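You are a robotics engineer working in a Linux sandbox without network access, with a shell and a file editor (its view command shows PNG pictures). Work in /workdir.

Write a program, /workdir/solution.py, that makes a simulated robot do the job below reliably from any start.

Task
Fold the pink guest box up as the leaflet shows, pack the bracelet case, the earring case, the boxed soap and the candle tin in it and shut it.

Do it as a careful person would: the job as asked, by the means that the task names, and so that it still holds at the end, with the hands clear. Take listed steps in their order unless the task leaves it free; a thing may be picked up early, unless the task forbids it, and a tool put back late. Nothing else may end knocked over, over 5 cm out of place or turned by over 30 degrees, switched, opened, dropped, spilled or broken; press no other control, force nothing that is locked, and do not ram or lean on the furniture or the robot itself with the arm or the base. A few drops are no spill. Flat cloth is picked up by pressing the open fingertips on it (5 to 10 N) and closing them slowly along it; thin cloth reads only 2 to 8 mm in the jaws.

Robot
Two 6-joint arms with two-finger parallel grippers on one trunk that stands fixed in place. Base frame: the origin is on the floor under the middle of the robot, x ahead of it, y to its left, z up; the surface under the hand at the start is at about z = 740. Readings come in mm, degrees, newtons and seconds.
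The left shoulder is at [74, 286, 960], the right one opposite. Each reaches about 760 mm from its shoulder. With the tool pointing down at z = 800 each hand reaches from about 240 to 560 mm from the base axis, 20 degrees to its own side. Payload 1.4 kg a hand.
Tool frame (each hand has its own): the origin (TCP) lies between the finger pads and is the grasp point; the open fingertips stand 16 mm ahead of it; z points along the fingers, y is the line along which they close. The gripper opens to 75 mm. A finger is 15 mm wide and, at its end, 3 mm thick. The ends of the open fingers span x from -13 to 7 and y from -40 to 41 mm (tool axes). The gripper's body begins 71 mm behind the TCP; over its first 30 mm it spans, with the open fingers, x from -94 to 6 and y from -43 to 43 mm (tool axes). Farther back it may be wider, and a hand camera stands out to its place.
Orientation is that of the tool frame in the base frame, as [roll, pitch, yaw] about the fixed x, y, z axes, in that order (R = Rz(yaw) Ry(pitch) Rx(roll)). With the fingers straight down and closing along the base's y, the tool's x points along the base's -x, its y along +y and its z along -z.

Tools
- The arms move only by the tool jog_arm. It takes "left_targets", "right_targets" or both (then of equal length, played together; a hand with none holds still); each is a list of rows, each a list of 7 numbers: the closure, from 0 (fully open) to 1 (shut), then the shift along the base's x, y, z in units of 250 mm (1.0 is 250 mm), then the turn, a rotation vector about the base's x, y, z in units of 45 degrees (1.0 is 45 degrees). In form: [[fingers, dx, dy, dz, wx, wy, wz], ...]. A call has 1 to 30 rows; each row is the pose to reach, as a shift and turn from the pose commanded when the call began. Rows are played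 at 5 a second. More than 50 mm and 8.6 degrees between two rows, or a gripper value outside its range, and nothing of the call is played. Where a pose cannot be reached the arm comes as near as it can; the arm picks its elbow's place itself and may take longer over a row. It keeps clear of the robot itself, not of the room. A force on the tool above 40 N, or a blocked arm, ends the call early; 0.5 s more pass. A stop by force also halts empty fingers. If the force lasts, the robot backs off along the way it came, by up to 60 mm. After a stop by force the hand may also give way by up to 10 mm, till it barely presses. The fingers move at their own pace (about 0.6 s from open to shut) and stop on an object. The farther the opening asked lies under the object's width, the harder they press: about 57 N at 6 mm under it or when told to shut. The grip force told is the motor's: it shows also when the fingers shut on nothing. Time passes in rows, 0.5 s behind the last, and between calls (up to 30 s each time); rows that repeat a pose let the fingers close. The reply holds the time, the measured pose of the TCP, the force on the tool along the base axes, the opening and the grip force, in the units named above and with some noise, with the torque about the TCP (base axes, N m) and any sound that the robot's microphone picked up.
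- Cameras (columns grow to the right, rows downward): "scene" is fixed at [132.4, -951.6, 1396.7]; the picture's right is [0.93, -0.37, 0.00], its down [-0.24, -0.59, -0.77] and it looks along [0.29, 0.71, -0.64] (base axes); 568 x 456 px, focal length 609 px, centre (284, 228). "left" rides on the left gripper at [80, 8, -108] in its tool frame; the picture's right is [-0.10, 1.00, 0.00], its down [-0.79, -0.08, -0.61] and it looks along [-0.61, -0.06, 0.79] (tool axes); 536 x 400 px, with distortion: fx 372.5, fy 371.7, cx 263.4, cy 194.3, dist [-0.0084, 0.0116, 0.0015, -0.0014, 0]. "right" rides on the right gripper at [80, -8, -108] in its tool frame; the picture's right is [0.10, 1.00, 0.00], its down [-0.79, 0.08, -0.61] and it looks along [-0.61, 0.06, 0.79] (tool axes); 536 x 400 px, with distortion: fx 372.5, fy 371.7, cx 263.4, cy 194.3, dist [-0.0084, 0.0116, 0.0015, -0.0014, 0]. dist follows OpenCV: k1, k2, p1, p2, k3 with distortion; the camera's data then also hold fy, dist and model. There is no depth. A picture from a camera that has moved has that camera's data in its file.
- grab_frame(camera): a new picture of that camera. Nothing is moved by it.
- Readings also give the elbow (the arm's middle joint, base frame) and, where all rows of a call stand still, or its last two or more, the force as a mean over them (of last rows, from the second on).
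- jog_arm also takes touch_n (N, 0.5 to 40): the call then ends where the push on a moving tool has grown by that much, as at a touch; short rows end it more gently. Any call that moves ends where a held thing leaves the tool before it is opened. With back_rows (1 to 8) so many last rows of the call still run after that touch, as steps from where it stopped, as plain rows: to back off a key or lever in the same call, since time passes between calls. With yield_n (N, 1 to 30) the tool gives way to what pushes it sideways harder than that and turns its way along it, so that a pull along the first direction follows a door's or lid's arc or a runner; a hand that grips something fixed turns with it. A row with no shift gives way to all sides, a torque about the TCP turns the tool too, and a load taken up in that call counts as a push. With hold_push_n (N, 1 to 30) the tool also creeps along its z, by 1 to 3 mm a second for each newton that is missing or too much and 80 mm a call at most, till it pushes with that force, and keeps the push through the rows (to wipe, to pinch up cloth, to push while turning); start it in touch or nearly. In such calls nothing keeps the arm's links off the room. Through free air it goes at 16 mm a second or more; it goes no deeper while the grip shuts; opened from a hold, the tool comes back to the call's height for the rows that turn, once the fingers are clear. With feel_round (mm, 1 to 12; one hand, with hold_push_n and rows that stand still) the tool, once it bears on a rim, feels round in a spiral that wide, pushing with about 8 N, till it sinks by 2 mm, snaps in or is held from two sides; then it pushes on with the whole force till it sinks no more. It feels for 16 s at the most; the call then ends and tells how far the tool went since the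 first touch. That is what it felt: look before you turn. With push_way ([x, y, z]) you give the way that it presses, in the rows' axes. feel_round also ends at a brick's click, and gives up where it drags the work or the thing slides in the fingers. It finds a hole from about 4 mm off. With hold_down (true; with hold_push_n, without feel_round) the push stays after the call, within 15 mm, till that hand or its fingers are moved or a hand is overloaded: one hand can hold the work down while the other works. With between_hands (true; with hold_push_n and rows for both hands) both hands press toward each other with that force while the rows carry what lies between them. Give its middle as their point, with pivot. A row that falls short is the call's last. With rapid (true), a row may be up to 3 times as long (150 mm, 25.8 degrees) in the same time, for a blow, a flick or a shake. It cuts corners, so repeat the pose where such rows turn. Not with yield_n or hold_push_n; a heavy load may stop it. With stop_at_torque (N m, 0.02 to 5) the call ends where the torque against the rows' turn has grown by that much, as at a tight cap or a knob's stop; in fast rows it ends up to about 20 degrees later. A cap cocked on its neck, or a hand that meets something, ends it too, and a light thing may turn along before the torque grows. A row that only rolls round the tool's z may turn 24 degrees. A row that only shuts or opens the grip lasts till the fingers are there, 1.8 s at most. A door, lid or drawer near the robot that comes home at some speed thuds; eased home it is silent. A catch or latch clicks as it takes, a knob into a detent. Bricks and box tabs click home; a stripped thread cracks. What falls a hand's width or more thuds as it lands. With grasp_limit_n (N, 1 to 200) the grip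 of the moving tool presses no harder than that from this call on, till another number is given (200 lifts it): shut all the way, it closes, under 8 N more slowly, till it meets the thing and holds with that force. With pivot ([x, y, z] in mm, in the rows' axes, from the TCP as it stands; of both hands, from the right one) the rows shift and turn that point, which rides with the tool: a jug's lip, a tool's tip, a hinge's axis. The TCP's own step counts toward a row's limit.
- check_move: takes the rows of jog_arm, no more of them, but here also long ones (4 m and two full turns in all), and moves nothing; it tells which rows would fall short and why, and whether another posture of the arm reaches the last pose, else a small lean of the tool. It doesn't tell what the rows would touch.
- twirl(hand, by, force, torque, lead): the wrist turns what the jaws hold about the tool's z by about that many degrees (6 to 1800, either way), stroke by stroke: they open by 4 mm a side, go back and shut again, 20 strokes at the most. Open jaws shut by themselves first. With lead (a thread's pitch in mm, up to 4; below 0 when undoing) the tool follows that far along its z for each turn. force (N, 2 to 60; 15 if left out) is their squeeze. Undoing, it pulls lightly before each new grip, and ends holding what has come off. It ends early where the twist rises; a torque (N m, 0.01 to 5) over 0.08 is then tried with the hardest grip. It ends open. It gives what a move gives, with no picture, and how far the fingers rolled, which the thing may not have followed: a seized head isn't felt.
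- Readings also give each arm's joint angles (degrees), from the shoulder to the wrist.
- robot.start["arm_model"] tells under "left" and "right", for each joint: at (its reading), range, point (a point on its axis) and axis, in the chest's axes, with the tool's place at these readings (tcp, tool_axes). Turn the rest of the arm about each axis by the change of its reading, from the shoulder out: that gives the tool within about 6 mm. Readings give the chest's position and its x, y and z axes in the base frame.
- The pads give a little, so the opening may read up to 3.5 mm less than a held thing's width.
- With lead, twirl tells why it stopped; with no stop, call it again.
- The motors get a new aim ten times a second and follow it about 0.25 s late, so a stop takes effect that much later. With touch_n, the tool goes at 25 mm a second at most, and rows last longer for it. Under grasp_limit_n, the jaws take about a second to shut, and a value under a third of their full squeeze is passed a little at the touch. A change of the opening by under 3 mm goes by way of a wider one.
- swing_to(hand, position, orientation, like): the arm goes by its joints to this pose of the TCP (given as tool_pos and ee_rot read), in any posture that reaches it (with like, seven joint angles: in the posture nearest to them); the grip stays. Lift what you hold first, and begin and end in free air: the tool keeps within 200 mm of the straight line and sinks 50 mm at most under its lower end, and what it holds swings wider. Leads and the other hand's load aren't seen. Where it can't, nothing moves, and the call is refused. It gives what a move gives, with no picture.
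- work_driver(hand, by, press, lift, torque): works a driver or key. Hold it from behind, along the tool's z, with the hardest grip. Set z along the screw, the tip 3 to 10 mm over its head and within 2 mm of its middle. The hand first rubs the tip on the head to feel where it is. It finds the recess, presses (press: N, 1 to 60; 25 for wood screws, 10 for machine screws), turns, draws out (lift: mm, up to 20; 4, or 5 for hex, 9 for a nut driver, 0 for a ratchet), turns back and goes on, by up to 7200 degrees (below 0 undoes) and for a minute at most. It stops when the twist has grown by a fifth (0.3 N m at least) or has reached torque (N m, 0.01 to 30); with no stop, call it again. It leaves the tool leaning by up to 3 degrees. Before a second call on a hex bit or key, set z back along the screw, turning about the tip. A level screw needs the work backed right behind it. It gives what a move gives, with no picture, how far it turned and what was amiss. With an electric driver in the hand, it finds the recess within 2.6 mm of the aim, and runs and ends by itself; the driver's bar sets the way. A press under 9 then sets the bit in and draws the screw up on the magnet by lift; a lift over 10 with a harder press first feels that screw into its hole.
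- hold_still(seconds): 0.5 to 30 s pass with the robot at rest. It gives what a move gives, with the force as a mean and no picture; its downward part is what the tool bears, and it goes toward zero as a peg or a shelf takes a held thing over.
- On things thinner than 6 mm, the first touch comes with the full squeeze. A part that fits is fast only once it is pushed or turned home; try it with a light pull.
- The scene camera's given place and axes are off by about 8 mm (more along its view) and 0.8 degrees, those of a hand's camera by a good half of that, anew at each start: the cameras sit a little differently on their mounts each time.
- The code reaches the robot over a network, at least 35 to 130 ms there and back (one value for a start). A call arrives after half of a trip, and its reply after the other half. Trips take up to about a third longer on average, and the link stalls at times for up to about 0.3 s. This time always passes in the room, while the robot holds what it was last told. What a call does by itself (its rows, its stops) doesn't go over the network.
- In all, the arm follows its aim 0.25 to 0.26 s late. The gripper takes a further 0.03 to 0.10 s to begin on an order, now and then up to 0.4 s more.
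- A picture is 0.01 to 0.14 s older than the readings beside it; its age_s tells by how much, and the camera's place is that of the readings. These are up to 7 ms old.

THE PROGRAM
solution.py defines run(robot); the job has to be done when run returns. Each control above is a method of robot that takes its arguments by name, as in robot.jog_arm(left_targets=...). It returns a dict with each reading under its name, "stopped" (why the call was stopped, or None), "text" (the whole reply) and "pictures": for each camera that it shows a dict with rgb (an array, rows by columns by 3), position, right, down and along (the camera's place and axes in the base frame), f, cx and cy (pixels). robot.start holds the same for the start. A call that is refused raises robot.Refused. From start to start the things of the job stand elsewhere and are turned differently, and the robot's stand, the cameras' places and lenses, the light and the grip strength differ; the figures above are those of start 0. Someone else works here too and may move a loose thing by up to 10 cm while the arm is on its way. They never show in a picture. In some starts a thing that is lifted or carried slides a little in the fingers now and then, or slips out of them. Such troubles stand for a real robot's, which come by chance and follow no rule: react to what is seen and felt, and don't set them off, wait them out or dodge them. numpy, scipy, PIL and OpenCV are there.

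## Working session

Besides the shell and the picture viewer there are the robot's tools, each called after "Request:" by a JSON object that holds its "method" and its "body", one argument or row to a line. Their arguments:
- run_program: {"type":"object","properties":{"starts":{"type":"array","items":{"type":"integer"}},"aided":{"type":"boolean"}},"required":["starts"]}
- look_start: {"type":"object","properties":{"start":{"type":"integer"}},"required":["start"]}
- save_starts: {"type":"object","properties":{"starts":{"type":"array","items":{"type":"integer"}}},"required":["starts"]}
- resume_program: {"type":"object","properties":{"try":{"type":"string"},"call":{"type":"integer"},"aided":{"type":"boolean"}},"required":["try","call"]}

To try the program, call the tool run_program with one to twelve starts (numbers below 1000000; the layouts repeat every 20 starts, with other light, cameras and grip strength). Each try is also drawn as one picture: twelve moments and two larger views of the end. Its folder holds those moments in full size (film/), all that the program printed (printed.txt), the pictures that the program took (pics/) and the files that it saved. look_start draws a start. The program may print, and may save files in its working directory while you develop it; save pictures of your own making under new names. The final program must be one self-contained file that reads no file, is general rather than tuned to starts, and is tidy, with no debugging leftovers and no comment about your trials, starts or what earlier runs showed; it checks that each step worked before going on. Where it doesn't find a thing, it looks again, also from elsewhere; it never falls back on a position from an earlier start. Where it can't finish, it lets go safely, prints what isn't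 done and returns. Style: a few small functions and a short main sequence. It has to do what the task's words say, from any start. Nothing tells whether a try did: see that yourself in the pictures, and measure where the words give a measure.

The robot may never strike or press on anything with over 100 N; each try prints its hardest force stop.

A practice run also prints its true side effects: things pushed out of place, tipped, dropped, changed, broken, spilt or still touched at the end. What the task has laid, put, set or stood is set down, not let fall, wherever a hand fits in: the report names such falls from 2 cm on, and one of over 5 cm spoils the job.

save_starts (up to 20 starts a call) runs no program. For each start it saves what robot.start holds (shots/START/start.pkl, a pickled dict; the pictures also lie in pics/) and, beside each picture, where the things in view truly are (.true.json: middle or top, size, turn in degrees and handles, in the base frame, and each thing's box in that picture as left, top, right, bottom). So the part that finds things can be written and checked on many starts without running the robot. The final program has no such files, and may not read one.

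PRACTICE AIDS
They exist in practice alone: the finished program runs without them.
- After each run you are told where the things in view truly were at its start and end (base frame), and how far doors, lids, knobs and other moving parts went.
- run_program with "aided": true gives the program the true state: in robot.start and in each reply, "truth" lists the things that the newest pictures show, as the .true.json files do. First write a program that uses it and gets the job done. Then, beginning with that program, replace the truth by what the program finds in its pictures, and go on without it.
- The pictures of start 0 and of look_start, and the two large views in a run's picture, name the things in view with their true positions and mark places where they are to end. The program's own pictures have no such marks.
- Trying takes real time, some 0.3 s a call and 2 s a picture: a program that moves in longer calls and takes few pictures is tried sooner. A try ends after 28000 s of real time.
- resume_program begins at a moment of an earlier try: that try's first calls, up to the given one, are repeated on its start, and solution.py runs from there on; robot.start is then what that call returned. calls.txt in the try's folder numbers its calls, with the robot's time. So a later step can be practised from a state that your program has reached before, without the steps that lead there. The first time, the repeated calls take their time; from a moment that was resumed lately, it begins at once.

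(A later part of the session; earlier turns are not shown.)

Request:
{"method": "run_program", "body": {
  "starts": [200,201,202,203,204,205,206,207,208,209]
}}

```text
start 200: the program ran to its end; ended at 1233 s after 554 calls; force stops 0; side effects: none; picture: runs/066_start200/film.png
truly, at the start (base frame, mm): pink guest box middle [433.0, -181.0, 750.0], turned 179.0 degrees; bracelet case middle [338.0, 202.0, 760.0], turned -40.0 degrees; pink guest box inside top [433.0, -183.0, 752.0], turned 179.0 degrees; earring case middle [384.0, 73.0, 762.0], turned 19.0 degrees; boxed soap middle [470.0, 200.0, 760.0], turned 52.0 degrees; candle tin middle [433.0, -608.0, 762.0], turned 136.0 degrees; pink guest box right back ear middle [318.0, -297.0, 750.0], turned to 0.0 degrees (shut 90.0, open 0.0); pink guest box right side middle [320.0, -179.0, 750.0], turned to 0.0 degrees (shut 90.0, open 0.0); pink guest box back wall middle [431.0, -299.0, 750.0], turned to -0.0 degrees (shut 90.0, open 0.0); packing board middle [433.0, -203.0, 744.0], turned -91.0 degrees; pink guest box right lid wing middle [326.0, -414.0, 750.0], turned to 0.0 degrees (shut 90.0, open 0.0); pink guest box right front ear middle [322.0, -62.0, 750.0], turned to -0.0 degrees (shut 90.0, open 0.0); pink guest box lid middle [429.0, -412.0, 750.0], turned to 0.0 degrees (shut 90.0, open 0.0); pink guest box front wall middle [435.0, -63.0, 750.0], turned to -0.0 degrees (shut 90.0, open 0.0); pink guest box inner wall middle [436.0, -3.0, 750.0], turned to 0.0 degrees (shut 90.0, open 0.0); pink guest box wall top middle [435.0, -33.0, 750.0], turned to -0.0 degrees (shut 90.0, open 0.0)
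truly, at the end (base frame, mm): pink guest box middle [417.0, -25.0, 750.0], turned 178.0 degrees; packing board middle [433.0, -203.0, 744.0], turned -91.0 degrees; pink guest box wall top middle [419.0, 64.0, 804.0], turned to 89.6 degrees (shut 90.0, open 0.0); pink guest box front wall middle [419.0, 67.0, 777.0], turned to 89.5 degrees (shut 90.0, open 0.0); pink guest box back wall middle [414.0, -117.0, 777.0], turned to 87.7 degrees (shut 90.0, open 0.0); pink guest box inner wall middle [419.0, 60.0, 777.0], turned to 89.6 degrees (shut 90.0, open 0.0); pink guest box lid flap middle [419.0, 56.0, 778.0], turned to 86.4 degrees (shut 90.0, open 0.0); pink guest box lid middle [417.0, -32.0, 802.0], turned to 93.4 degrees (shut 90.0, open 0.0); pink guest box right side middle [330.0, -22.0, 777.0], turned to 89.5 degrees (shut 90.0, open 0.0); pink guest box right lid wing middle [335.0, -26.0, 781.0], turned to 90.2 degrees (shut 90.0, open 0.0); pink guest box left lid wing middle [496.0, -31.0, 781.0], turned to 97.5 degrees (shut 90.0, open 0.0); pink guest box left side middle [503.0, -27.0, 777.0], turned to 89.9 degrees (shut 90.0, open 0.0); guest box leaflet middle [759.0, -238.0, 873.0], turned -96.0 degrees
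truly, parts that move: pink guest box right back ear turns from 90 (shut) to 0 (open) degrees: 0 at the start, -63 to 157 on the way, 90 at the end; pink guest box right side turns from 90 (shut) to 0 (open) degrees: 0 at the start, 0 to 157.1 on the way, 89.5 at the end; pink guest box back wall turns from 90 (shut) to 0 (open) degrees: -0 at the start, -0.3 to 90.5 on the way, 87.7 at the end; pink guest box right lid wing turns from 90 (shut) to 0 (open) degrees: 0 at the start, 0 to 160.5 on the way, 90.2 at the end; pink guest box right front ear turns from 90 (shut) to 0 (open) degrees: -0 at the start, -65.9 to 149.9 on the way, 89.6 at the end; pink guest box lid turns from 90 (shut) to 0 (open) degrees: 0 at the start, -1.2 to 93.4 on the way, 93.4 at the end; pink guest box front wall turns from 90 (shut) to 0 (open) degrees: -0 at the start, -0.3 to 90.5 on the way, 89.5 at the end; pink guest box inner wall turns from 90 (shut) to 0 (open) degrees: 0 at the start, -0.1 to 111.1 on the way, 89.6 at the end

start 201: the program ran to its end; ended at 1118 s after 492 calls; force stops 0; side effects: none; picture: runs/066_start201/film.png
truly, at the start (base frame, mm): pink guest box middle [348.0, -128.0, 750.0], turned 180.0 degrees; bracelet case middle [362.0, 338.0, 751.0], turned 158.0 degrees; pink guest box inside top [348.0, -130.0, 752.0], turned 180.0 degrees; boxed soap middle [253.0, 223.0, 760.0], turned 48.0 degrees; candle tin middle [289.0, -539.0, 762.0], turned 160.0 degrees; pink guest box back wall middle [348.0, -247.0, 750.0], turned to -0.0 degrees (shut 90.0, open 0.0); packing board middle [348.0, -150.0, 744.0], turned -90.0 degrees; pink guest box right back ear middle [235.0, -246.0, 750.0], turned to 0.0 degrees (shut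 90.0, open 0.0); pink guest box right front ear middle [235.0, -11.0, 750.0], turned to -0.0 degrees (shut 90.0, open 0.0); pink guest box right side middle [235.0, -128.0, 750.0], turned to 0.0 degrees (shut 90.0, open 0.0); pink guest box inner wall middle [348.0, 49.0, 750.0], turned to 0.0 degrees (shut 90.0, open 0.0); pink guest box wall top middle [348.0, 20.0, 750.0], turned to -0.0 degrees (shut 90.0, open 0.0); pink guest box left back ear middle [461.0, -246.0, 750.0], turned to 0.0 degrees (shut 90.0, open 0.0); pink guest box front wall middle [348.0, -10.0, 750.0], turned to -0.0 degrees (shut 90.0, open 0.0); pink guest box lid middle [348.0, -360.0, 750.0], turned to 0.0 degrees (shut 90.0, open 0.0); pink guest box left side middle [461.0, -128.0, 750.0], turned to 0.0 degrees (shut 90.0, open 0.0)
truly, at the end (base frame, mm): pink guest box middle [383.0, -20.0, 750.0], turned -179.0 degrees; packing board middle [348.0, -150.0, 744.0], turned -90.0 degrees; pink guest box wall top middle [382.0, 68.0, 804.0], turned to 88.0 degrees (shut 90.0, open 0.0); pink guest box right back ear middle [326.0, -109.0, 777.0], turned to 89.9 degrees (shut 90.0, open 0.0); pink guest box back wall middle [384.0, -113.0, 777.0], turned to 87.8 degrees (shut 90.0, open 0.0); pink guest box front wall middle [382.0, 72.0, 777.0], turned to 89.5 degrees (shut 90.0, open 0.0); pink guest box inner wall middle [382.0, 65.0, 778.0], turned to 91.3 degrees (shut 90.0, open 0.0); pink guest box lid flap middle [382.0, 60.0, 776.0], turned to 85.9 degrees (shut 90.0, open 0.0); pink guest box lid middle [383.0, -27.0, 801.0], turned to 93.9 degrees (shut 90.0, open 0.0); pink guest box right lid wing middle [300.0, -25.0, 780.0], turned to 89.2 degrees (shut 90.0, open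 0.0); pink guest box right side middle [296.0, -21.0, 777.0], turned to 90.0 degrees (shut 90.0, open 0.0); pink guest box left side middle [469.0, -19.0, 777.0], turned to 90.1 degrees (shut 90.0, open 0.0); guest box leaflet middle [653.0, -70.0, 873.0], turned -96.0 degrees
truly, parts that move: pink guest box back wall turns from 90 (shut) to 0 (open) degrees: -0 at the start, -0.3 to 90.5 on the way, 87.8 at the end; pink guest box right back ear turns from 90 (shut) to 0 (open) degrees: 0 at the start, -54.3 to 157.6 on the way, 89.9 at the end; pink guest box right front ear turns from 90 (shut) to 0 (open) degrees: -0 at the start, -59.1 to 150.9 on the way, 89.6 at the end; pink guest box right side turns from 90 (shut) to 0 (open) degrees: 0 at the start, 0 to 155 on the way, 90 at the end; pink guest box inner wall turns from 90 (shut) to 0 (open) degrees: 0 at the start, -0.2 to 111.7 on the way, 91.3 at the end; pink guest box wall top turns from 90 (shut) to 0 (open) degrees: -0 at the start, -0 to 97.1 on the way, 88 at the end; pink guest box left back ear turns from 90 (shut) to 0 (open) degrees: 0 at the start, -77 to 153.7 on the way, 89.5 at the end; pink guest box front wall turns from 90 (shut) to 0 (open) degrees: -0 at the start, -0.4 to 90.1 on the way, 89.5 at the end

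start 202: the program ran to its end; ended at 1151 s after 514 calls; force stops 1, the hardest at 40 N; side effects: none; picture: runs/066_start202/film.png
truly, at the start (base frame, mm): pink guest box middle [458.0, 10.0, 750.0], turned 173.0 degrees; bracelet case middle [506.0, 327.0, 760.0], turned 54.0 degrees; pink guest box inside top [457.0, 8.0, 752.0], turned 173.0 degrees; earring case middle [403.0, 407.0, 759.0], turned -119.0 degrees; boxed soap middle [724.0, 216.0, 751.0], turned 88.0 degrees; candle tin middle [425.0, -510.0, 758.0], turned -76.0 degrees; pink guest box right front ear middle [361.0, 141.0, 750.0], turned to -0.0 degrees (shut 90.0, open 0.0); pink guest box inner wall middle [481.0, 186.0, 750.0], turned to 0.0 degrees (shut 90.0, open 0.0); pink guest box wall top middle [477.0, 157.0, 750.0], turned to 0.0 degrees (shut 90.0, open 0.0); pink guest box front wall middle [473.0, 127.0, 750.0], turned to -0.0 degrees (shut 90.0, open 0.0); pink guest box lid flap middle [414.0, -327.0, 750.0], turned to 0.0 degrees (shut 90.0, open 0.0); pink guest box right side middle [345.0, 24.0, 750.0], turned to -0.0 degrees (shut 90.0, open 0.0); pink guest box right lid wing middle [325.0, -210.0, 750.0], turned to 0.0 degrees (shut 90.0, open 0.0); pink guest box lid middle [428.0, -220.0, 750.0], turned to 0.0 degrees (shut 90.0, open 0.0); pink guest box left front ear middle [585.0, 112.0, 750.0], turned to -0.0 degrees (shut 90.0, open 0.0); packing board middle [444.0, -47.0, 744.0], turned -90.0 degrees
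truly, at the end (base frame, mm): pink guest box middle [395.0, 18.0, 750.0], turned 178.0 degrees; pink guest box wall top middle [398.0, 106.0, 804.0], turned to 88.6 degrees (shut 90.0, open 0.0); pink guest box front wall middle [399.0, 110.0, 777.0], turned to 89.5 degrees (shut 90.0, open 0.0); pink guest box inner wall middle [398.0, 102.0, 778.0], turned to 90.6 degrees (shut 90.0, open 0.0); pink guest box right back ear middle [335.0, -69.0, 777.0], turned to 89.6 degrees (shut 90.0, open 0.0); pink guest box back wall middle [392.0, -74.0, 777.0], turned to 89.1 degrees (shut 90.0, open 0.0); pink guest box lid flap middle [398.0, 99.0, 775.0], turned to 86.9 degrees (shut 90.0, open 0.0); packing board middle [444.0, -47.0, 744.0], turned -90.0 degrees; pink guest box lid middle [395.0, 12.0, 800.0], turned to 93.1 degrees (shut 90.0, open 0.0); pink guest box right side middle [309.0, 21.0, 777.0], turned to 89.5 degrees (shut 90.0, open 0.0); pink guest box right lid wing middle [313.0, 17.0, 779.0], turned to 89.6 degrees (shut 90.0, open 0.0); pink guest box left side middle [482.0, 15.0, 777.0], turned to 89.5 degrees (shut 90.0, open 0.0)
truly, parts that move: pink guest box right front ear turns from 90 (shut) to 0 (open) degrees: -0 at the start, -64.8 to 149.9 on the way, 89.6 at the end; pink guest box inner wall turns from 90 (shut) to 0 (open) degrees: 0 at the start, -1.4 to 109.6 on the way, 90.6 at the end; pink guest box wall top turns from 90 (shut) to 0 (open) degrees: 0 at the start, 0 to 97.2 on the way, 88.6 at the end; pink guest box front wall turns from 90 (shut) to 0 (open) degrees: -0 at the start, -0.2 to 90 on the way, 89.5 at the end; pink guest box lid flap turns from 90 (shut) to 0 (open) degrees: 0 at the start, 0 to 116.7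 on the way, 86.9 at the end; pink guest box right side turns from 90 (shut) to 0 (open) degrees: -0 at the start, -0 to 157.9 on the way, 89.5 at the end; pink guest box right lid wing turns from 90 (shut) to 0 (open) degrees: 0 at the start, 0 to 163.3 on the way, 89.6 at the end; pink guest box lid turns from 90 (shut) to 0 (open) degrees: 0 at the start, -1.1 to 93.1 on the way, 93.1 at the end

start 203: the program ran to its end; ended at 1680 s after 814 calls; force stops 0; side effects: none; picture: runs/066_start203/film.png
truly, at the start (base frame, mm): pink guest box middle [298.0, -178.0, 750.0], turned -180.0 degrees; bracelet case middle [278.0, 227.0, 760.0], turned -147.0 degrees; pink guest box inside top [298.0, -180.0, 752.0], turned -180.0 degrees; earring case middle [258.0, 77.0, 762.0], turned -139.0 degrees; boxed soap middle [481.0, 60.0, 756.0], turned -156.0 degrees; candle tin middle [256.0, -619.0, 762.0], turned -97.0 degrees; pink guest box inner wall middle [298.0, -1.0, 750.0], turned to 0.0 degrees (shut 90.0, open 0.0); pink guest box back wall middle [298.0, -297.0, 750.0], turned to -0.0 degrees (shut 90.0, open 0.0); pink guest box wall top middle [298.0, -30.0, 750.0], turned to -0.0 degrees (shut 90.0, open 0.0); pink guest box front wall middle [298.0, -60.0, 750.0], turned to -0.0 degrees (shut 90.0, open 0.0); packing board middle [298.0, -200.0, 744.0], turned -90.0 degrees; pink guest box lid middle [298.0, -410.0, 750.0], turned to 0.0 degrees (shut 90.0, open 0.0); pink guest box right lid wing middle [195.0, -413.0, 750.0], turned to 0.0 degrees (shut 90.0, open 0.0); pink guest box left back ear middle [411.0, -296.0, 750.0], turned to 0.0 degrees (shut 90.0, open 0.0); pink guest box left front ear middle [411.0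, -61.0, 750.0], turned to -0.0 degrees (shut 90.0, open 0.0); pink guest box left lid wing middle [401.0, -413.0, 750.0], turned to 0.0 degrees (shut 90.0, open 0.0)
truly, at the end (base frame, mm): pink guest box middle [383.0, -28.0, 750.0], turned -180.0 degrees; pink guest box inside top [383.0, -30.0, 752.0], turned -180.0 degrees; pink guest box wall top middle [382.0, 60.0, 804.0], turned to 88.6 degrees (shut 90.0, open 0.0); packing board middle [298.0, -200.0, 744.0], turned -90.0 degrees; pink guest box front wall middle [382.0, 64.0, 777.0], turned to 89.5 degrees (shut 90.0, open 0.0); pink guest box inner wall middle [382.0, 57.0, 778.0], turned to 90.6 degrees (shut 90.0, open 0.0); pink guest box lid flap middle [382.0, 53.0, 775.0], turned to 87.2 degrees (shut 90.0, open 0.0); pink guest box back wall middle [383.0, -120.0, 777.0], turned to 89.1 degrees (shut 90.0, open 0.0); guest box leaflet middle [598.0, -251.0, 873.0], turned -97.0 degrees; pink guest box lid middle [383.0, -34.0, 800.0], turned to 92.9 degrees (shut 90.0, open 0.0); pink guest box right side middle [296.0, -29.0, 777.0], turned to 89.9 degrees (shut 90.0, open 0.0); pink guest box left lid wing middle [462.0, -31.0, 780.0], turned to 96.9 degrees (shut 90.0, open 0.0); pink guest box left side middle [469.0, -28.0, 777.0], turned to 89.5 degrees (shut 90.0, open 0.0)
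truly, parts that move: pink guest box inner wall turns from 90 (shut) to 0 (open) degrees: 0 at the start, -0.1 to 109.9 on the way, 90.6 at the end; pink guest box back wall turns from 90 (shut) to 0 (open) degrees: -0 at the start, -0.2 to 90.5 on the way, 89.1 at the end; pink guest box wall top turns from 90 (shut) to 0 (open) degrees: -0 at the start, -0 to 97.1 on the way, 88.6 at the end; pink guest box front wall turns from 90 (shut) to 0 (open) degrees: -0 at the start, -0.3 to 90.5 on the way, 89.5 at the end; pink guest box lid turns from 90 (shut) to 0 (open) degrees: 0 at the start, -1.1 to 92.9 on the way, 92.9 at the end; pink guest box right lid wing turns from 90 (shut) to 0 (open) degrees: 0 at the start, 0 to 158.4 on the way, 89.5 at the end; pink guest box left back ear turns from 90 (shut) to 0 (open) degrees: 0 at the start, -37.9 to 157.1 on the way, 89.6 at the end; pink guest box left front ear turns from 90 (shut) to 0 (open) degrees: -0 at the start, -37.5 to 150.1 on the way, 89.6 at the end

start 204: the program ran to its end; ended at 1388 s after 584 calls; force stops 1, the hardest at 54 N; side effects: none; picture: runs/066_start204/film.png
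truly, at the start (base frame, mm): pink guest box middle [282.0, -139.0, 750.0], turned 180.0 degrees; bracelet case middle [315.0, 296.0, 758.0], turned 128.0 degrees; pink guest box inside top [282.0, -141.0, 752.0], turned 180.0 degrees; earring case middle [276.0, 151.0, 762.0], turned -112.0 degrees; boxed soap middle [366.0, 106.0, 760.0], turned -152.0 degrees; candle tin middle [350.0, -575.0, 762.0], turned 50.0 degrees; pink guest box inner wall middle [283.0, 38.0, 750.0], turned to 0.0 degrees (shut 90.0, open 0.0); pink guest box wall top middle [283.0, 9.0, 750.0], turned to -0.0 degrees (shut 90.0, open 0.0); pink guest box back wall middle [281.0, -258.0, 750.0], turned to -0.0 degrees (shut 90.0, open 0.0); pink guest box left back ear middle [394.0, -258.0, 750.0], turned to 0.0 degrees (shut 90.0, open 0.0); pink guest box front wall middle [283.0, -21.0, 750.0], turned to -0.0 degrees (shut 90.0, open 0.0); packing board middle [282.0, -161.0, 744.0], turned -90.0 degrees; pink guest box left side middle [395.0, -140.0, 750.0], turned to -0.0 degrees (shut 90.0, open 0.0); pink guest box left front ear middle [396.0, -23.0, 750.0], turned to -0.0 degrees (shut 90.0, open 0.0); pink guest box lid middle [281.0, -371.0, 750.0], turned to 0.0 degrees (shut 90.0, open 0.0); pink guest box left lid wing middle [383.0, -375.0, 750.0], turned to 0.0 degrees (shut 90.0, open 0.0)
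truly, at the end (base frame, mm): pink guest box middle [383.0, -26.0, 750.0], turned 179.0 degrees; pink guest box inside top [383.0, -27.0, 752.0], turned 179.0 degrees; pink guest box wall top middle [384.0, 63.0, 804.0], turned to 89.0 degrees (shut 90.0, open 0.0); pink guest box front wall middle [385.0, 66.0, 777.0], turned to 89.5 degrees (shut 90.0, open 0.0); packing board middle [282.0, -161.0, 744.0], turned -90.0 degrees; pink guest box back wall middle [382.0, -118.0, 777.0], turned to 87.8 degrees (shut 90.0, open 0.0); pink guest box right back ear middle [324.0, -113.0, 777.0], turned to 89.5 degrees (shut 90.0, open 0.0); pink guest box inner wall middle [384.0, 59.0, 777.0], turned to 90.3 degrees (shut 90.0, open 0.0); pink guest box lid flap middle [384.0, 54.0, 776.0], turned to 85.7 degrees (shut 90.0, open 0.0); pink guest box lid middle [383.0, -33.0, 801.0], turned to 94.1 degrees (shut 90.0, open 0.0); pink guest box right side middle [296.0, -24.0, 777.0], turned to 89.6 degrees (shut 90.0, open 0.0); pink guest box left lid wing middle [464.0, -31.0, 780.0], turned to 92.2 degrees (shut 90.0, open 0.0); pink guest box left side middle [469.0, -27.0, 777.0], turned to 90.3 degrees (shut 90.0, open 0.0); guest box leaflet middle [614.0, -123.0, 873.0], turned -95.0 degrees; pink polishing cloth middle [541.0, -634.0, 779.0]
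truly, parts that move: pink guest box inner wall turns from 90 (shut) to 0 (open) degrees: 0 at the start, -0.2 to 112.3 on the way, 90.3 at the end; pink guest box wall top turns from 90 (shut) to 0 (open) degrees: -0 at the start, -0 to 97.2 on the way, 89 at the end; pink guest box back wall turns from 90 (shut) to 0 (open) degrees: -0 at the start, -0.2 to 90.5 on the way, 87.8 at the end; pink guest box left back ear turns from 90 (shut) to 0 (open) degrees: 0 at the start, -75.6 to 157.6 on the way, 89.9 at the end; pink guest box front wall turns from 90 (shut) to 0 (open) degrees: -0 at the start, -0.3 to 90.1 on the way, 89.5 at the end; pink guest box left side turns from 90 (shut) to 0 (open) degrees: -0 at the start, -0 to 160.2 on the way, 90.3 at the end; pink guest box left front ear turns from 90 (shut) to 0 (open) degrees: -0 at the start, -75.6 to 150.5 on the way, 89.6 at the end; pink guest box lid turns from 90 (shut) to 0 (open) degrees: 0 at the start, -1.2 to 94.1 on the way, 94.1 at the end

start 205: the program ran to its end; ended at 1185 s after 533 calls; force stops 0; side effects: none; picture: runs/066_start205/film.png
truly, at the start (base frame, mm): pink guest box middle [435.0, -194.0, 750.0], turned -179.0 degrees; bracelet case middle [436.0, 218.0, 760.0], turned 148.0 degrees; pink guest box inside top [435.0, -196.0, 752.0], turned -179.0 degrees; earring case middle [313.0, 141.0, 762.0], turned -89.0 degrees; boxed soap middle [581.0, 168.0, 760.0], turned -108.0 degrees; candle tin middle [406.0, -672.0, 759.0], turned 70.0 degrees; pink guest box right side middle [321.0, -195.0, 750.0], turned to -0.0 degrees (shut 90.0, open 0.0); pink guest box right back ear middle [323.0, -313.0, 750.0], turned to 0.0 degrees (shut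 90.0, open 0.0); packing board middle [435.0, -216.0, 744.0], turned -89.0 degrees; pink guest box back wall middle [436.0, -312.0, 750.0], turned to -0.0 degrees (shut 90.0, open 0.0); pink guest box right front ear middle [321.0, -78.0, 750.0], turned to -0.0 degrees (shut 90.0, open 0.0); pink guest box right lid wing middle [334.0, -430.0, 750.0], turned to 0.0 degrees (shut 90.0, open 0.0); pink guest box inner wall middle [433.0, -17.0, 750.0], turned to 0.0 degrees (shut 90.0, open 0.0); pink guest box front wall middle [434.0, -76.0, 750.0], turned to -0.0 degrees (shut 90.0, open 0.0); pink guest box wall top middle [433.0, -46.0, 750.0], turned to 0.0 degrees (shut 90.0, open 0.0); pink guest box lid middle [437.0, -425.0, 750.0], turned to 0.0 degrees (shut 90.0, open 0.0)
truly, at the end (base frame, mm): pink guest box middle [415.0, -27.0, 750.0], turned 180.0 degrees; pink guest box inside top [415.0, -28.0, 752.0], turned 180.0 degrees; packing board middle [435.0, -216.0, 744.0], turned -89.0 degrees; pink guest box right back ear middle [358.0, -114.0, 777.0], turned to 90.3 degrees (shut 90.0, open 0.0); pink guest box back wall middle [415.0, -119.0, 777.0], turned to 88.8 degrees (shut 90.0, open 0.0); pink guest box wall top middle [416.0, 62.0, 804.0], turned to 89.0 degrees (shut 90.0, open 0.0); pink guest box front wall middle [416.0, 65.0, 777.0], turned to 89.5 degrees (shut 90.0, open 0.0); pink guest box inner wall middle [416.0, 58.0, 777.0], turned to 90.2 degrees (shut 90.0, open 0.0); pink guest box lid flap middle [416.0, 54.0, 775.0], turned to 86.6 degrees (shut 90.0, open 0.0); pink guest box lid middle [415.0, -33.0, 800.0], turned to 93.4 degrees (shut 90.0, open 0.0); pink guest box right lid wing middle [333.0, -30.0, 779.0],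 turned to 89.8 degrees (shut 90.0, open 0.0); pink guest box right side middle [329.0, -26.0, 777.0], turned to 90.1 degrees (shut 90.0, open 0.0); pink guest box left lid wing middle [496.0, -30.0, 779.0], turned to 95.3 degrees (shut 90.0, open 0.0); pink guest box left side middle [502.0, -27.0, 777.0], turned to 89.6 degrees (shut 90.0, open 0.0); guest box leaflet middle [770.0, -111.0, 873.0], turned -101.0 degrees
truly, parts that move: pink guest box right side turns from 90 (shut) to 0 (open) degrees: -0 at the start, -0 to 157.3 on the way, 90.1 at the end; pink guest box right back ear turns from 90 (shut) to 0 (open) degrees: 0 at the start, -62.6 to 156.7 on the way, 90.3 at the end; pink guest box back wall turns from 90 (shut) to 0 (open) degrees: -0 at the start, -0.2 to 90.5 on the way, 88.8 at the end; pink guest box right front ear turns from 90 (shut) to 0 (open) degrees: -0 at the start, -66.3 to 149.9 on the way, 89.6 at the end; pink guest box right lid wing turns from 90 (shut) to 0 (open) degrees: 0 at the start, 0 to 160.7 on the way, 89.8 at the end; pink guest box inner wall turns from 90 (shut) to 0 (open) degrees: 0 at the start, 0 to 108.6 on the way, 90.2 at the end; pink guest box front wall turns from 90 (shut) to 0 (open) degrees: -0 at the start, -0.2 to 89.9 on the way, 89.5 at the end; pink guest box wall top turns from 90 (shut) to 0 (open) degrees: 0 at the start, 0 to 97.1 on the way, 89 at the end

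start 206: the program ran to its end; ended at 1212 s after 566 calls; force stops 2, the hardest at 40 N; side effects: none; picture: runs/066_start206/film.png
truly, at the start (base frame, mm): pink guest box middle [448.0, -28.0, 750.0], turned 179.0 degrees; bracelet case middle [542.0, 348.0, 760.0], turned -179.0 degrees; pink guest box inside top [448.0, -30.0, 752.0], turned 179.0 degrees; earring case middle [311.0, 179.0, 762.0], turned -176.0 degrees; boxed soap middle [405.0, 372.0, 760.0], turned 118.0 degrees; candle tin middle [414.0, -431.0, 762.0], turned -20.0 degrees; pink guest box right front ear middle [338.0, 92.0, 750.0], turned to -0.0 degrees (shut 90.0, open 0.0); pink guest box lid flap middle [441.0, -368.0, 750.0], turned to 0.0 degrees (shut 90.0, open 0.0); pink guest box right lid wing middle [341.0, -260.0, 750.0], turned to 0.0 degrees (shut 90.0, open 0.0); pink guest box inner wall middle [452.0, 150.0, 750.0], turned to 0.0 degrees (shut 90.0, open 0.0); pink guest box wall top middle [451.0, 120.0, 750.0], turned to -0.0 degrees (shut 90.0, open 0.0); pink guest box front wall middle [451.0, 90.0, 750.0], turned to -0.0 degrees (shut 90.0, open 0.0); pink guest box right side middle [335.0, -26.0, 750.0], turned to 0.0 degrees (shut 90.0, open 0.0); pink guest box lid middle [443.0, -259.0, 750.0], turned to 0.0 degrees (shut 90.0, open 0.0); packing board middle [448.0, -50.0, 744.0], turned -91.0 degrees; pink guest box left front ear middle [564.0, 87.0, 750.0], turned to -0.0 degrees (shut 90.0, open 0.0)
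truly, at the end (base frame, mm): pink guest box right back ear middle [347.0, -85.0, 777.0], turned to 90.2 degrees (shut 90.0, open 0.0); pink guest box back wall middle [404.0, -90.0, 777.0], turned to 87.8 degrees (shut 90.0, open 0.0); pink guest box wall top middle [404.0, 91.0, 804.0], turned to 88.6 degrees (shut 90.0, open 0.0); packing board middle [448.0, -50.0, 744.0], turned -91.0 degrees; pink guest box lid middle [404.0, -4.0, 800.0], turned to 94.4 degrees (shut 90.0, open 0.0); pink guest box front wall middle [404.0, 95.0, 777.0], turned to 89.5 degrees (shut 90.0, open 0.0); pink guest box right front ear middle [347.0, 91.0, 777.0], turned to 89.6 degrees (shut 90.0, open 0.0); pink guest box inner wall middle [404.0, 88.0, 778.0], turned to 90.6 degrees (shut 90.0, open 0.0); pink guest box right lid wing middle [322.0, -2.0, 779.0], turned to 89.5 degrees (shut 90.0, open 0.0); pink guest box lid flap middle [404.0, 83.0, 775.0], turned to 85.4 degrees (shut 90.0, open 0.0); pink guest box right side middle [318.0, 3.0, 777.0], turned to 89.9 degrees (shut 90.0, open 0.0); pink guest box left side middle [491.0, 3.0, 777.0], turned to 90.0 degrees (shut 90.0, open 0.0); guest box leaflet middle [776.0, -100.0, 873.0], turned -92.0 degrees
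truly, parts that move: pink guest box right front ear turns from 90 (shut) to 0 (open) degrees: -0 at the start, -72.5 to 150.7 on the way, 89.6 at the end; pink guest box lid flap turns from 90 (shut) to 0 (open) degrees: 0 at the start, 0 to 120.1 on the way, 85.4 at the end; pink guest box right lid wing turns from 90 (shut) to 0 (open) degrees: 0 at the start, 0 to 158.3 on the way, 89.5 at the end; pink guest box inner wall turns from 90 (shut) to 0 (open) degrees: 0 at the start, 0 to 110.9 on the way, 90.6 at the end; pink guest box wall top turns from 90 (shut) to 0 (open) degrees: -0 at the start, -0 to 97.2 on the way, 88.6 at the end; pink guest box front wall turns from 90 (shut) to 0 (open) degrees: -0 at the start, -0.3 to 90.3 on the way, 89.5 at the end; pink guest box right side turns from 90 (shut) to 0 (open) degrees: 0 at the start, 0 to 159.3 on the way, 89.9 at the end; pink guest box lid turns from 90 (shut) to 0 (open) degrees: 0 at the start, -1.2 to 94.4 on the way, 94.4 at the end
Stopped, since the left arm could not swing.  Not done: shutting the lid

start 207: the program ran to its end; ended at 1177 s after 515 calls; force stops 0; side effects: none; picture: runs/066_start207/film.png
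truly, at the start (base frame, mm): pink guest box middle [437.0, -130.0, 750.0], turned -179.0 degrees; bracelet case middle [398.0, 242.0, 760.0], turned -168.0 degrees; pink guest box inside top [437.0, -132.0, 752.0], turned -179.0 degrees; earring case middle [346.0, 342.0, 753.0], turned 101.0 degrees; boxed soap middle [541.0, 215.0, 760.0], turned 92.0 degrees; candle tin middle [571.0, -512.0, 762.0], turned -60.0 degrees; pink guest box right side middle [324.0, -131.0, 750.0], turned to 0.0 degrees (shut 90.0, open 0.0); pink guest box right front ear middle [323.0, -14.0, 750.0], turned to -0.0 degrees (shut 90.0, open 0.0); pink guest box right back ear middle [325.0, -249.0, 750.0], turned to 0.0 degrees (shut 90.0, open 0.0); pink guest box inner wall middle [435.0, 47.0, 750.0], turned to 0.0 degrees (shut 90.0, open 0.0); packing board middle [437.0, -152.0, 744.0], turned -89.0 degrees; pink guest box wall top middle [435.0, 18.0, 750.0], turned to -0.0 degrees (shut 90.0, open 0.0); pink guest box front wall middle [436.0, -12.0, 750.0], turned to -0.0 degrees (shut 90.0, open 0.0); pink guest box back wall middle [438.0, -248.0, 750.0], turned to -0.0 degrees (shut 90.0, open 0.0); pink guest box right lid wing middle [336.0, -366.0, 750.0], turned to 0.0 degrees (shut 90.0, open 0.0); pink guest box left side middle [550.0, -129.0, 750.0], turned to 0.0 degrees (shut 90.0, open 0.0)
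truly, at the end (base frame, mm): pink guest box middle [414.0, -25.0, 750.0], turned -180.0 degrees; pink guest box wall top middle [414.0, 64.0, 804.0], turned to 89.1 degrees (shut 90.0, open 0.0); pink guest box right back ear middle [357.0, -113.0, 777.0], turned to 89.5 degrees (shut 90.0, open 0.0); pink guest box back wall middle [415.0, -117.0, 777.0], turned to 88.3 degrees (shut 90.0, open 0.0); pink guest box front wall middle [414.0, 67.0, 777.0], turned to 89.5 degrees (shut 90.0, open 0.0); packing board middle [437.0, -152.0, 744.0], turned -89.0 degrees; pink guest box inner wall middle [414.0, 60.0, 777.0], turned to 90.1 degrees (shut 90.0, open 0.0); pink guest box lid flap middle [414.0, 56.0, 775.0], turned to 86.0 degrees (shut 90.0, open 0.0); pink guest box lid middle [414.0, -31.0, 800.0], turned to 93.9 degrees (shut 90.0, open 0.0); pink guest box right lid wing middle [332.0, -29.0, 779.0], turned to 89.1 degrees (shut 90.0, open 0.0); pink guest box right side middle [328.0, -25.0, 777.0], turned to 89.6 degrees (shut 90.0, open 0.0); pink guest box left side middle [501.0, -24.0, 777.0], turned to 89.6 degrees (shut 90.0, open 0.0); guest box leaflet middle [769.0, -104.0, 873.0], turned -94.0 degrees
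truly, parts that move: pink guest box right side turns from 90 (shut) to 0 (open) degrees: 0 at the start, 0 to 157 on the way, 89.6 at the end; pink guest box right front ear turns from 90 (shut) to 0 (open) degrees: -0 at the start, -64.9 to 149.9 on the way, 89.6 at the end; pink guest box right back ear turns from 90 (shut) to 0 (open) degrees: 0 at the start, -63.9 to 157.8 on the way, 89.5 at the end; pink guest box inner wall turns from 90 (shut) to 0 (open) degrees: 0 at the start, -0.1 to 107.2 on the way, 90.1 at the end; pink guest box wall top turns from 90 (shut) to 0 (open) degrees: -0 at the start, -0 to 97.7 on the way, 89.1 at the end; pink guest box front wall turns from 90 (shut) to 0 (open) degrees: -0 at the start, -0.2 to 90.4 on the way, 89.5 at the end; pink guest box back wall turns from 90 (shut) to 0 (open) degrees: -0 at the start, -0.5 to 90.5 on the way, 88.3 at the end; pink guest box right lid wing turns from 90 (shut) to 0 (open) degrees: 0 at the start, 0 to 159.4 on the way, 89.1 at the end

start 208: the program ran to its end; ended at 1144 s after 507 calls; force stops 0; side effects: none; picture: runs/066_start208/film.png
truly, at the start (base frame, mm): pink guest box middle [346.0, -79.0, 750.0], turned -179.0 degrees; bracelet case middle [330.0, 308.0, 760.0], turned -144.0 degrees; pink guest box inside top [346.0, -80.0, 752.0], turned -179.0 degrees; boxed soap middle [444.0, 347.0, 759.0], turned 48.0 degrees; candle tin middle [503.0, -434.0, 762.0], turned -2.0 degrees; packing board middle [347.0, -100.0, 744.0], turned -89.0 degrees; pink guest box inner wall middle [344.0, 99.0, 750.0], turned to 0.0 degrees (shut 90.0, open 0.0); pink guest box back wall middle [348.0, -197.0, 750.0], turned to -0.0 degrees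 (shut 90.0, open 0.0); pink guest box wall top middle [344.0, 70.0, 750.0], turned to 0.0 degrees (shut 90.0, open 0.0); pink guest box right side middle [233.0, -80.0, 750.0], turned to -0.0 degrees (shut 90.0, open 0.0); pink guest box front wall middle [345.0, 40.0, 750.0], turned to -0.0 degrees (shut 90.0, open 0.0); pink guest box right front ear middle [232.0, 37.0, 750.0], turned to -0.0 degrees (shut 90.0, open 0.0); pink guest box left side middle [459.0, -77.0, 750.0], turned to -0.0 degrees (shut 90.0, open 0.0); pink guest box left back ear middle [461.0, -194.0, 750.0], turned to 0.0 degrees (shut 90.0, open 0.0); pink guest box left front ear middle [458.0, 41.0, 750.0], turned to -0.0 degrees (shut 90.0, open 0.0); pink guest box lid middle [350.0, -310.0, 750.0], turned to 0.0 degrees (shut 90.0, open 0.0)
truly, at the end (base frame, mm): pink guest box middle [389.0, -29.0, 750.0], turned -179.0 degrees; pink guest box back wall middle [391.0, -122.0, 777.0], turned to 87.8 degrees (shut 90.0, open 0.0); pink guest box wall top middle [388.0, 59.0, 804.0], turned to 89.6 degrees (shut 90.0, open 0.0); pink guest box front wall middle [388.0, 63.0, 777.0], turned to 89.5 degrees (shut 90.0, open 0.0); pink guest box inner wall middle [388.0, 56.0, 777.0], turned to 89.7 degrees (shut 90.0, open 0.0); pink guest box lid flap middle [388.0, 51.0, 776.0], turned to 85.6 degrees (shut 90.0, open 0.0); packing board middle [346.0, -100.0, 744.0], turned -89.0 degrees; pink guest box lid middle [390.0, -36.0, 801.0], turned to 94.2 degrees (shut 90.0, open 0.0); pink guest box right side middle [303.0, -30.0, 777.0], turned to 89.9 degrees (shut 90.0, open 0.0); pink guest box left lid wing middle [469.0, -32.0, 780.0], turned to 97.2 degrees (shut 90.0, open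 0.0); pink guest box left side middle [476.0, -28.0, 777.0], turned to 89.7 degrees (shut 90.0, open 0.0); guest box leaflet middle [650.0, -110.0, 873.0], turned -86.0 degrees; pink polishing cloth middle [591.0, -584.0, 779.0]
truly, parts that move: pink guest box inner wall turns from 90 (shut) to 0 (open) degrees: 0 at the start, 0 to 110.3 on the way, 89.7 at the end; pink guest box back wall turns from 90 (shut) to 0 (open) degrees: -0 at the start, -0.2 to 90.5 on the way, 87.8 at the end; pink guest box wall top turns from 90 (shut) to 0 (open) degrees: 0 at the start, 0 to 97.1 on the way, 89.6 at the end; pink guest box right side turns from 90 (shut) to 0 (open) degrees: -0 at the start, -0 to 157.6 on the way, 89.9 at the end; pink guest box front wall turns from 90 (shut) to 0 (open) degrees: -0 at the start, -0.3 to 90 on the way, 89.5 at the end; pink guest box right front ear turns from 90 (shut) to 0 (open) degrees: -0 at the start, -35.6 to 150.1 on the way, 89.6 at the end; pink guest box left side turns from 90 (shut) to 0 (open) degrees: -0 at the start, -0 to 160 on the way, 89.7 at the end; pink guest box left back ear turns from 90 (shut) to 0 (open) degrees: 0 at the start, -75 to 153.6 on the way, 89.5 at the end

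start 209: the program ran to its end; ended at 1190 s after 513 calls; force stops 1, the hardest at 40 N; side effects: none; picture: runs/066_start209/film.png
truly, at the start (base frame, mm): pink guest box middle [448.0, -28.0, 750.0], turned 180.0 degrees; bracelet case middle [556.0, 388.0, 760.0], turned 170.0 degrees; pink guest box inside top [448.0, -30.0, 752.0], turned 180.0 degrees; earring case middle [481.0, 246.0, 762.0], turned 18.0 degrees; boxed soap middle [627.0, 286.0, 755.0], turned 82.0 degrees; candle tin middle [399.0, -456.0, 762.0], turned -11.0 degrees; pink guest box lid flap middle [448.0, -368.0, 750.0], turned to 0.0 degrees (shut 90.0, open 0.0); pink guest box right lid wing middle [345.0, -263.0, 750.0], turned to 0.0 degrees (shut 90.0, open 0.0); pink guest box lid middle [448.0, -260.0, 750.0], turned to 0.0 degrees (shut 90.0, open 0.0); pink guest box right back ear middle [335.0, -146.0, 750.0], turned to 0.0 degrees (shut 90.0, open 0.0); pink guest box left lid wing middle [551.0, -263.0, 750.0], turned to 0.0 degrees (shut 90.0, open 0.0); pink guest box back wall middle [448.0, -147.0, 750.0], turned to -0.0 degrees (shut 90.0, open 0.0); ultrasonic cleaner plug middle [-17.0, -710.0, 854.0], turned -90.0 degrees
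truly, at the end (base frame, mm): pink guest box middle [403.0, 7.0, 750.0], turned -178.0 degrees; pink guest box right lid wing middle [322.0, 0.0, 779.0], turned to 89.9 degrees (shut 90.0, open 0.0); pink guest box lid middle [404.0, 0.0, 800.0], turned to 94.4 degrees (shut 90.0, open 0.0); pink guest box right side middle [317.0, 5.0, 777.0], turned to 89.8 degrees (shut 90.0, open 0.0); pink guest box back wall middle [406.0, -85.0, 777.0], turned to 87.8 degrees (shut 90.0, open 0.0); pink guest box wall top middle [401.0, 96.0, 804.0], turned to 88.2 degrees (shut 90.0, open 0.0); pink guest box inner wall middle [401.0, 92.0, 778.0], turned to 91.0 degrees (shut 90.0, open 0.0); pink guest box lid flap middle [401.0, 87.0, 775.0], turned to 85.4 degrees (shut 90.0, open 0.0); pink guest box front wall middle [401.0, 99.0, 777.0], turned to 89.5 degrees (shut 90.0, open 0.0); packing board middle [448.0, -50.0, 744.0], turned -90.0 degrees; pink guest box left side middle [490.0, 10.0, 777.0], turned to 89.8 degrees (shut 90.0, open 0.0)
truly, parts that move: pink guest box lid flap turns from 90 (shut) to 0 (open) degrees: 0 at the start, 0 to 119.6 on the way, 85.4 at the end; pink guest box right lid wing turns from 90 (shut) to 0 (open) degrees: 0 at the start, 0 to 162.7 on the way, 89.9 at the end; pink guest box lid turns from 90 (shut) to 0 (open) degrees: 0 at the start, -1.1 to 94.4 on the way, 94.4 at the end; pink guest box right back ear turns from 90 (shut) to 0 (open) degrees: 0 at the start, -75.2 to 157.4 on the way, 89.8 at the end; pink guest box left lid wing turns from 90 (shut) to 0 (open) degrees: 0 at the start, 0 to 170.7 on the way, 96.6 at the end; pink guest box back wall turns from 90 (shut) to 0 (open) degrees: -0 at the start,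 -0.4 to 90.5 on the way, 87.8 at the end; pink guest box right side turns from 90 (shut) to 0 (open) degrees: -0 at the start, -0 to 160.1 on the way, 89.8 at the end; pink guest box left back ear turns from 90 (shut) to 0 (open) degrees: 0 at the start, -74.1 to 157 on the way, 89.5 at the end
Stopped, since the left arm does not reach.  Not done: shutting the lid
```

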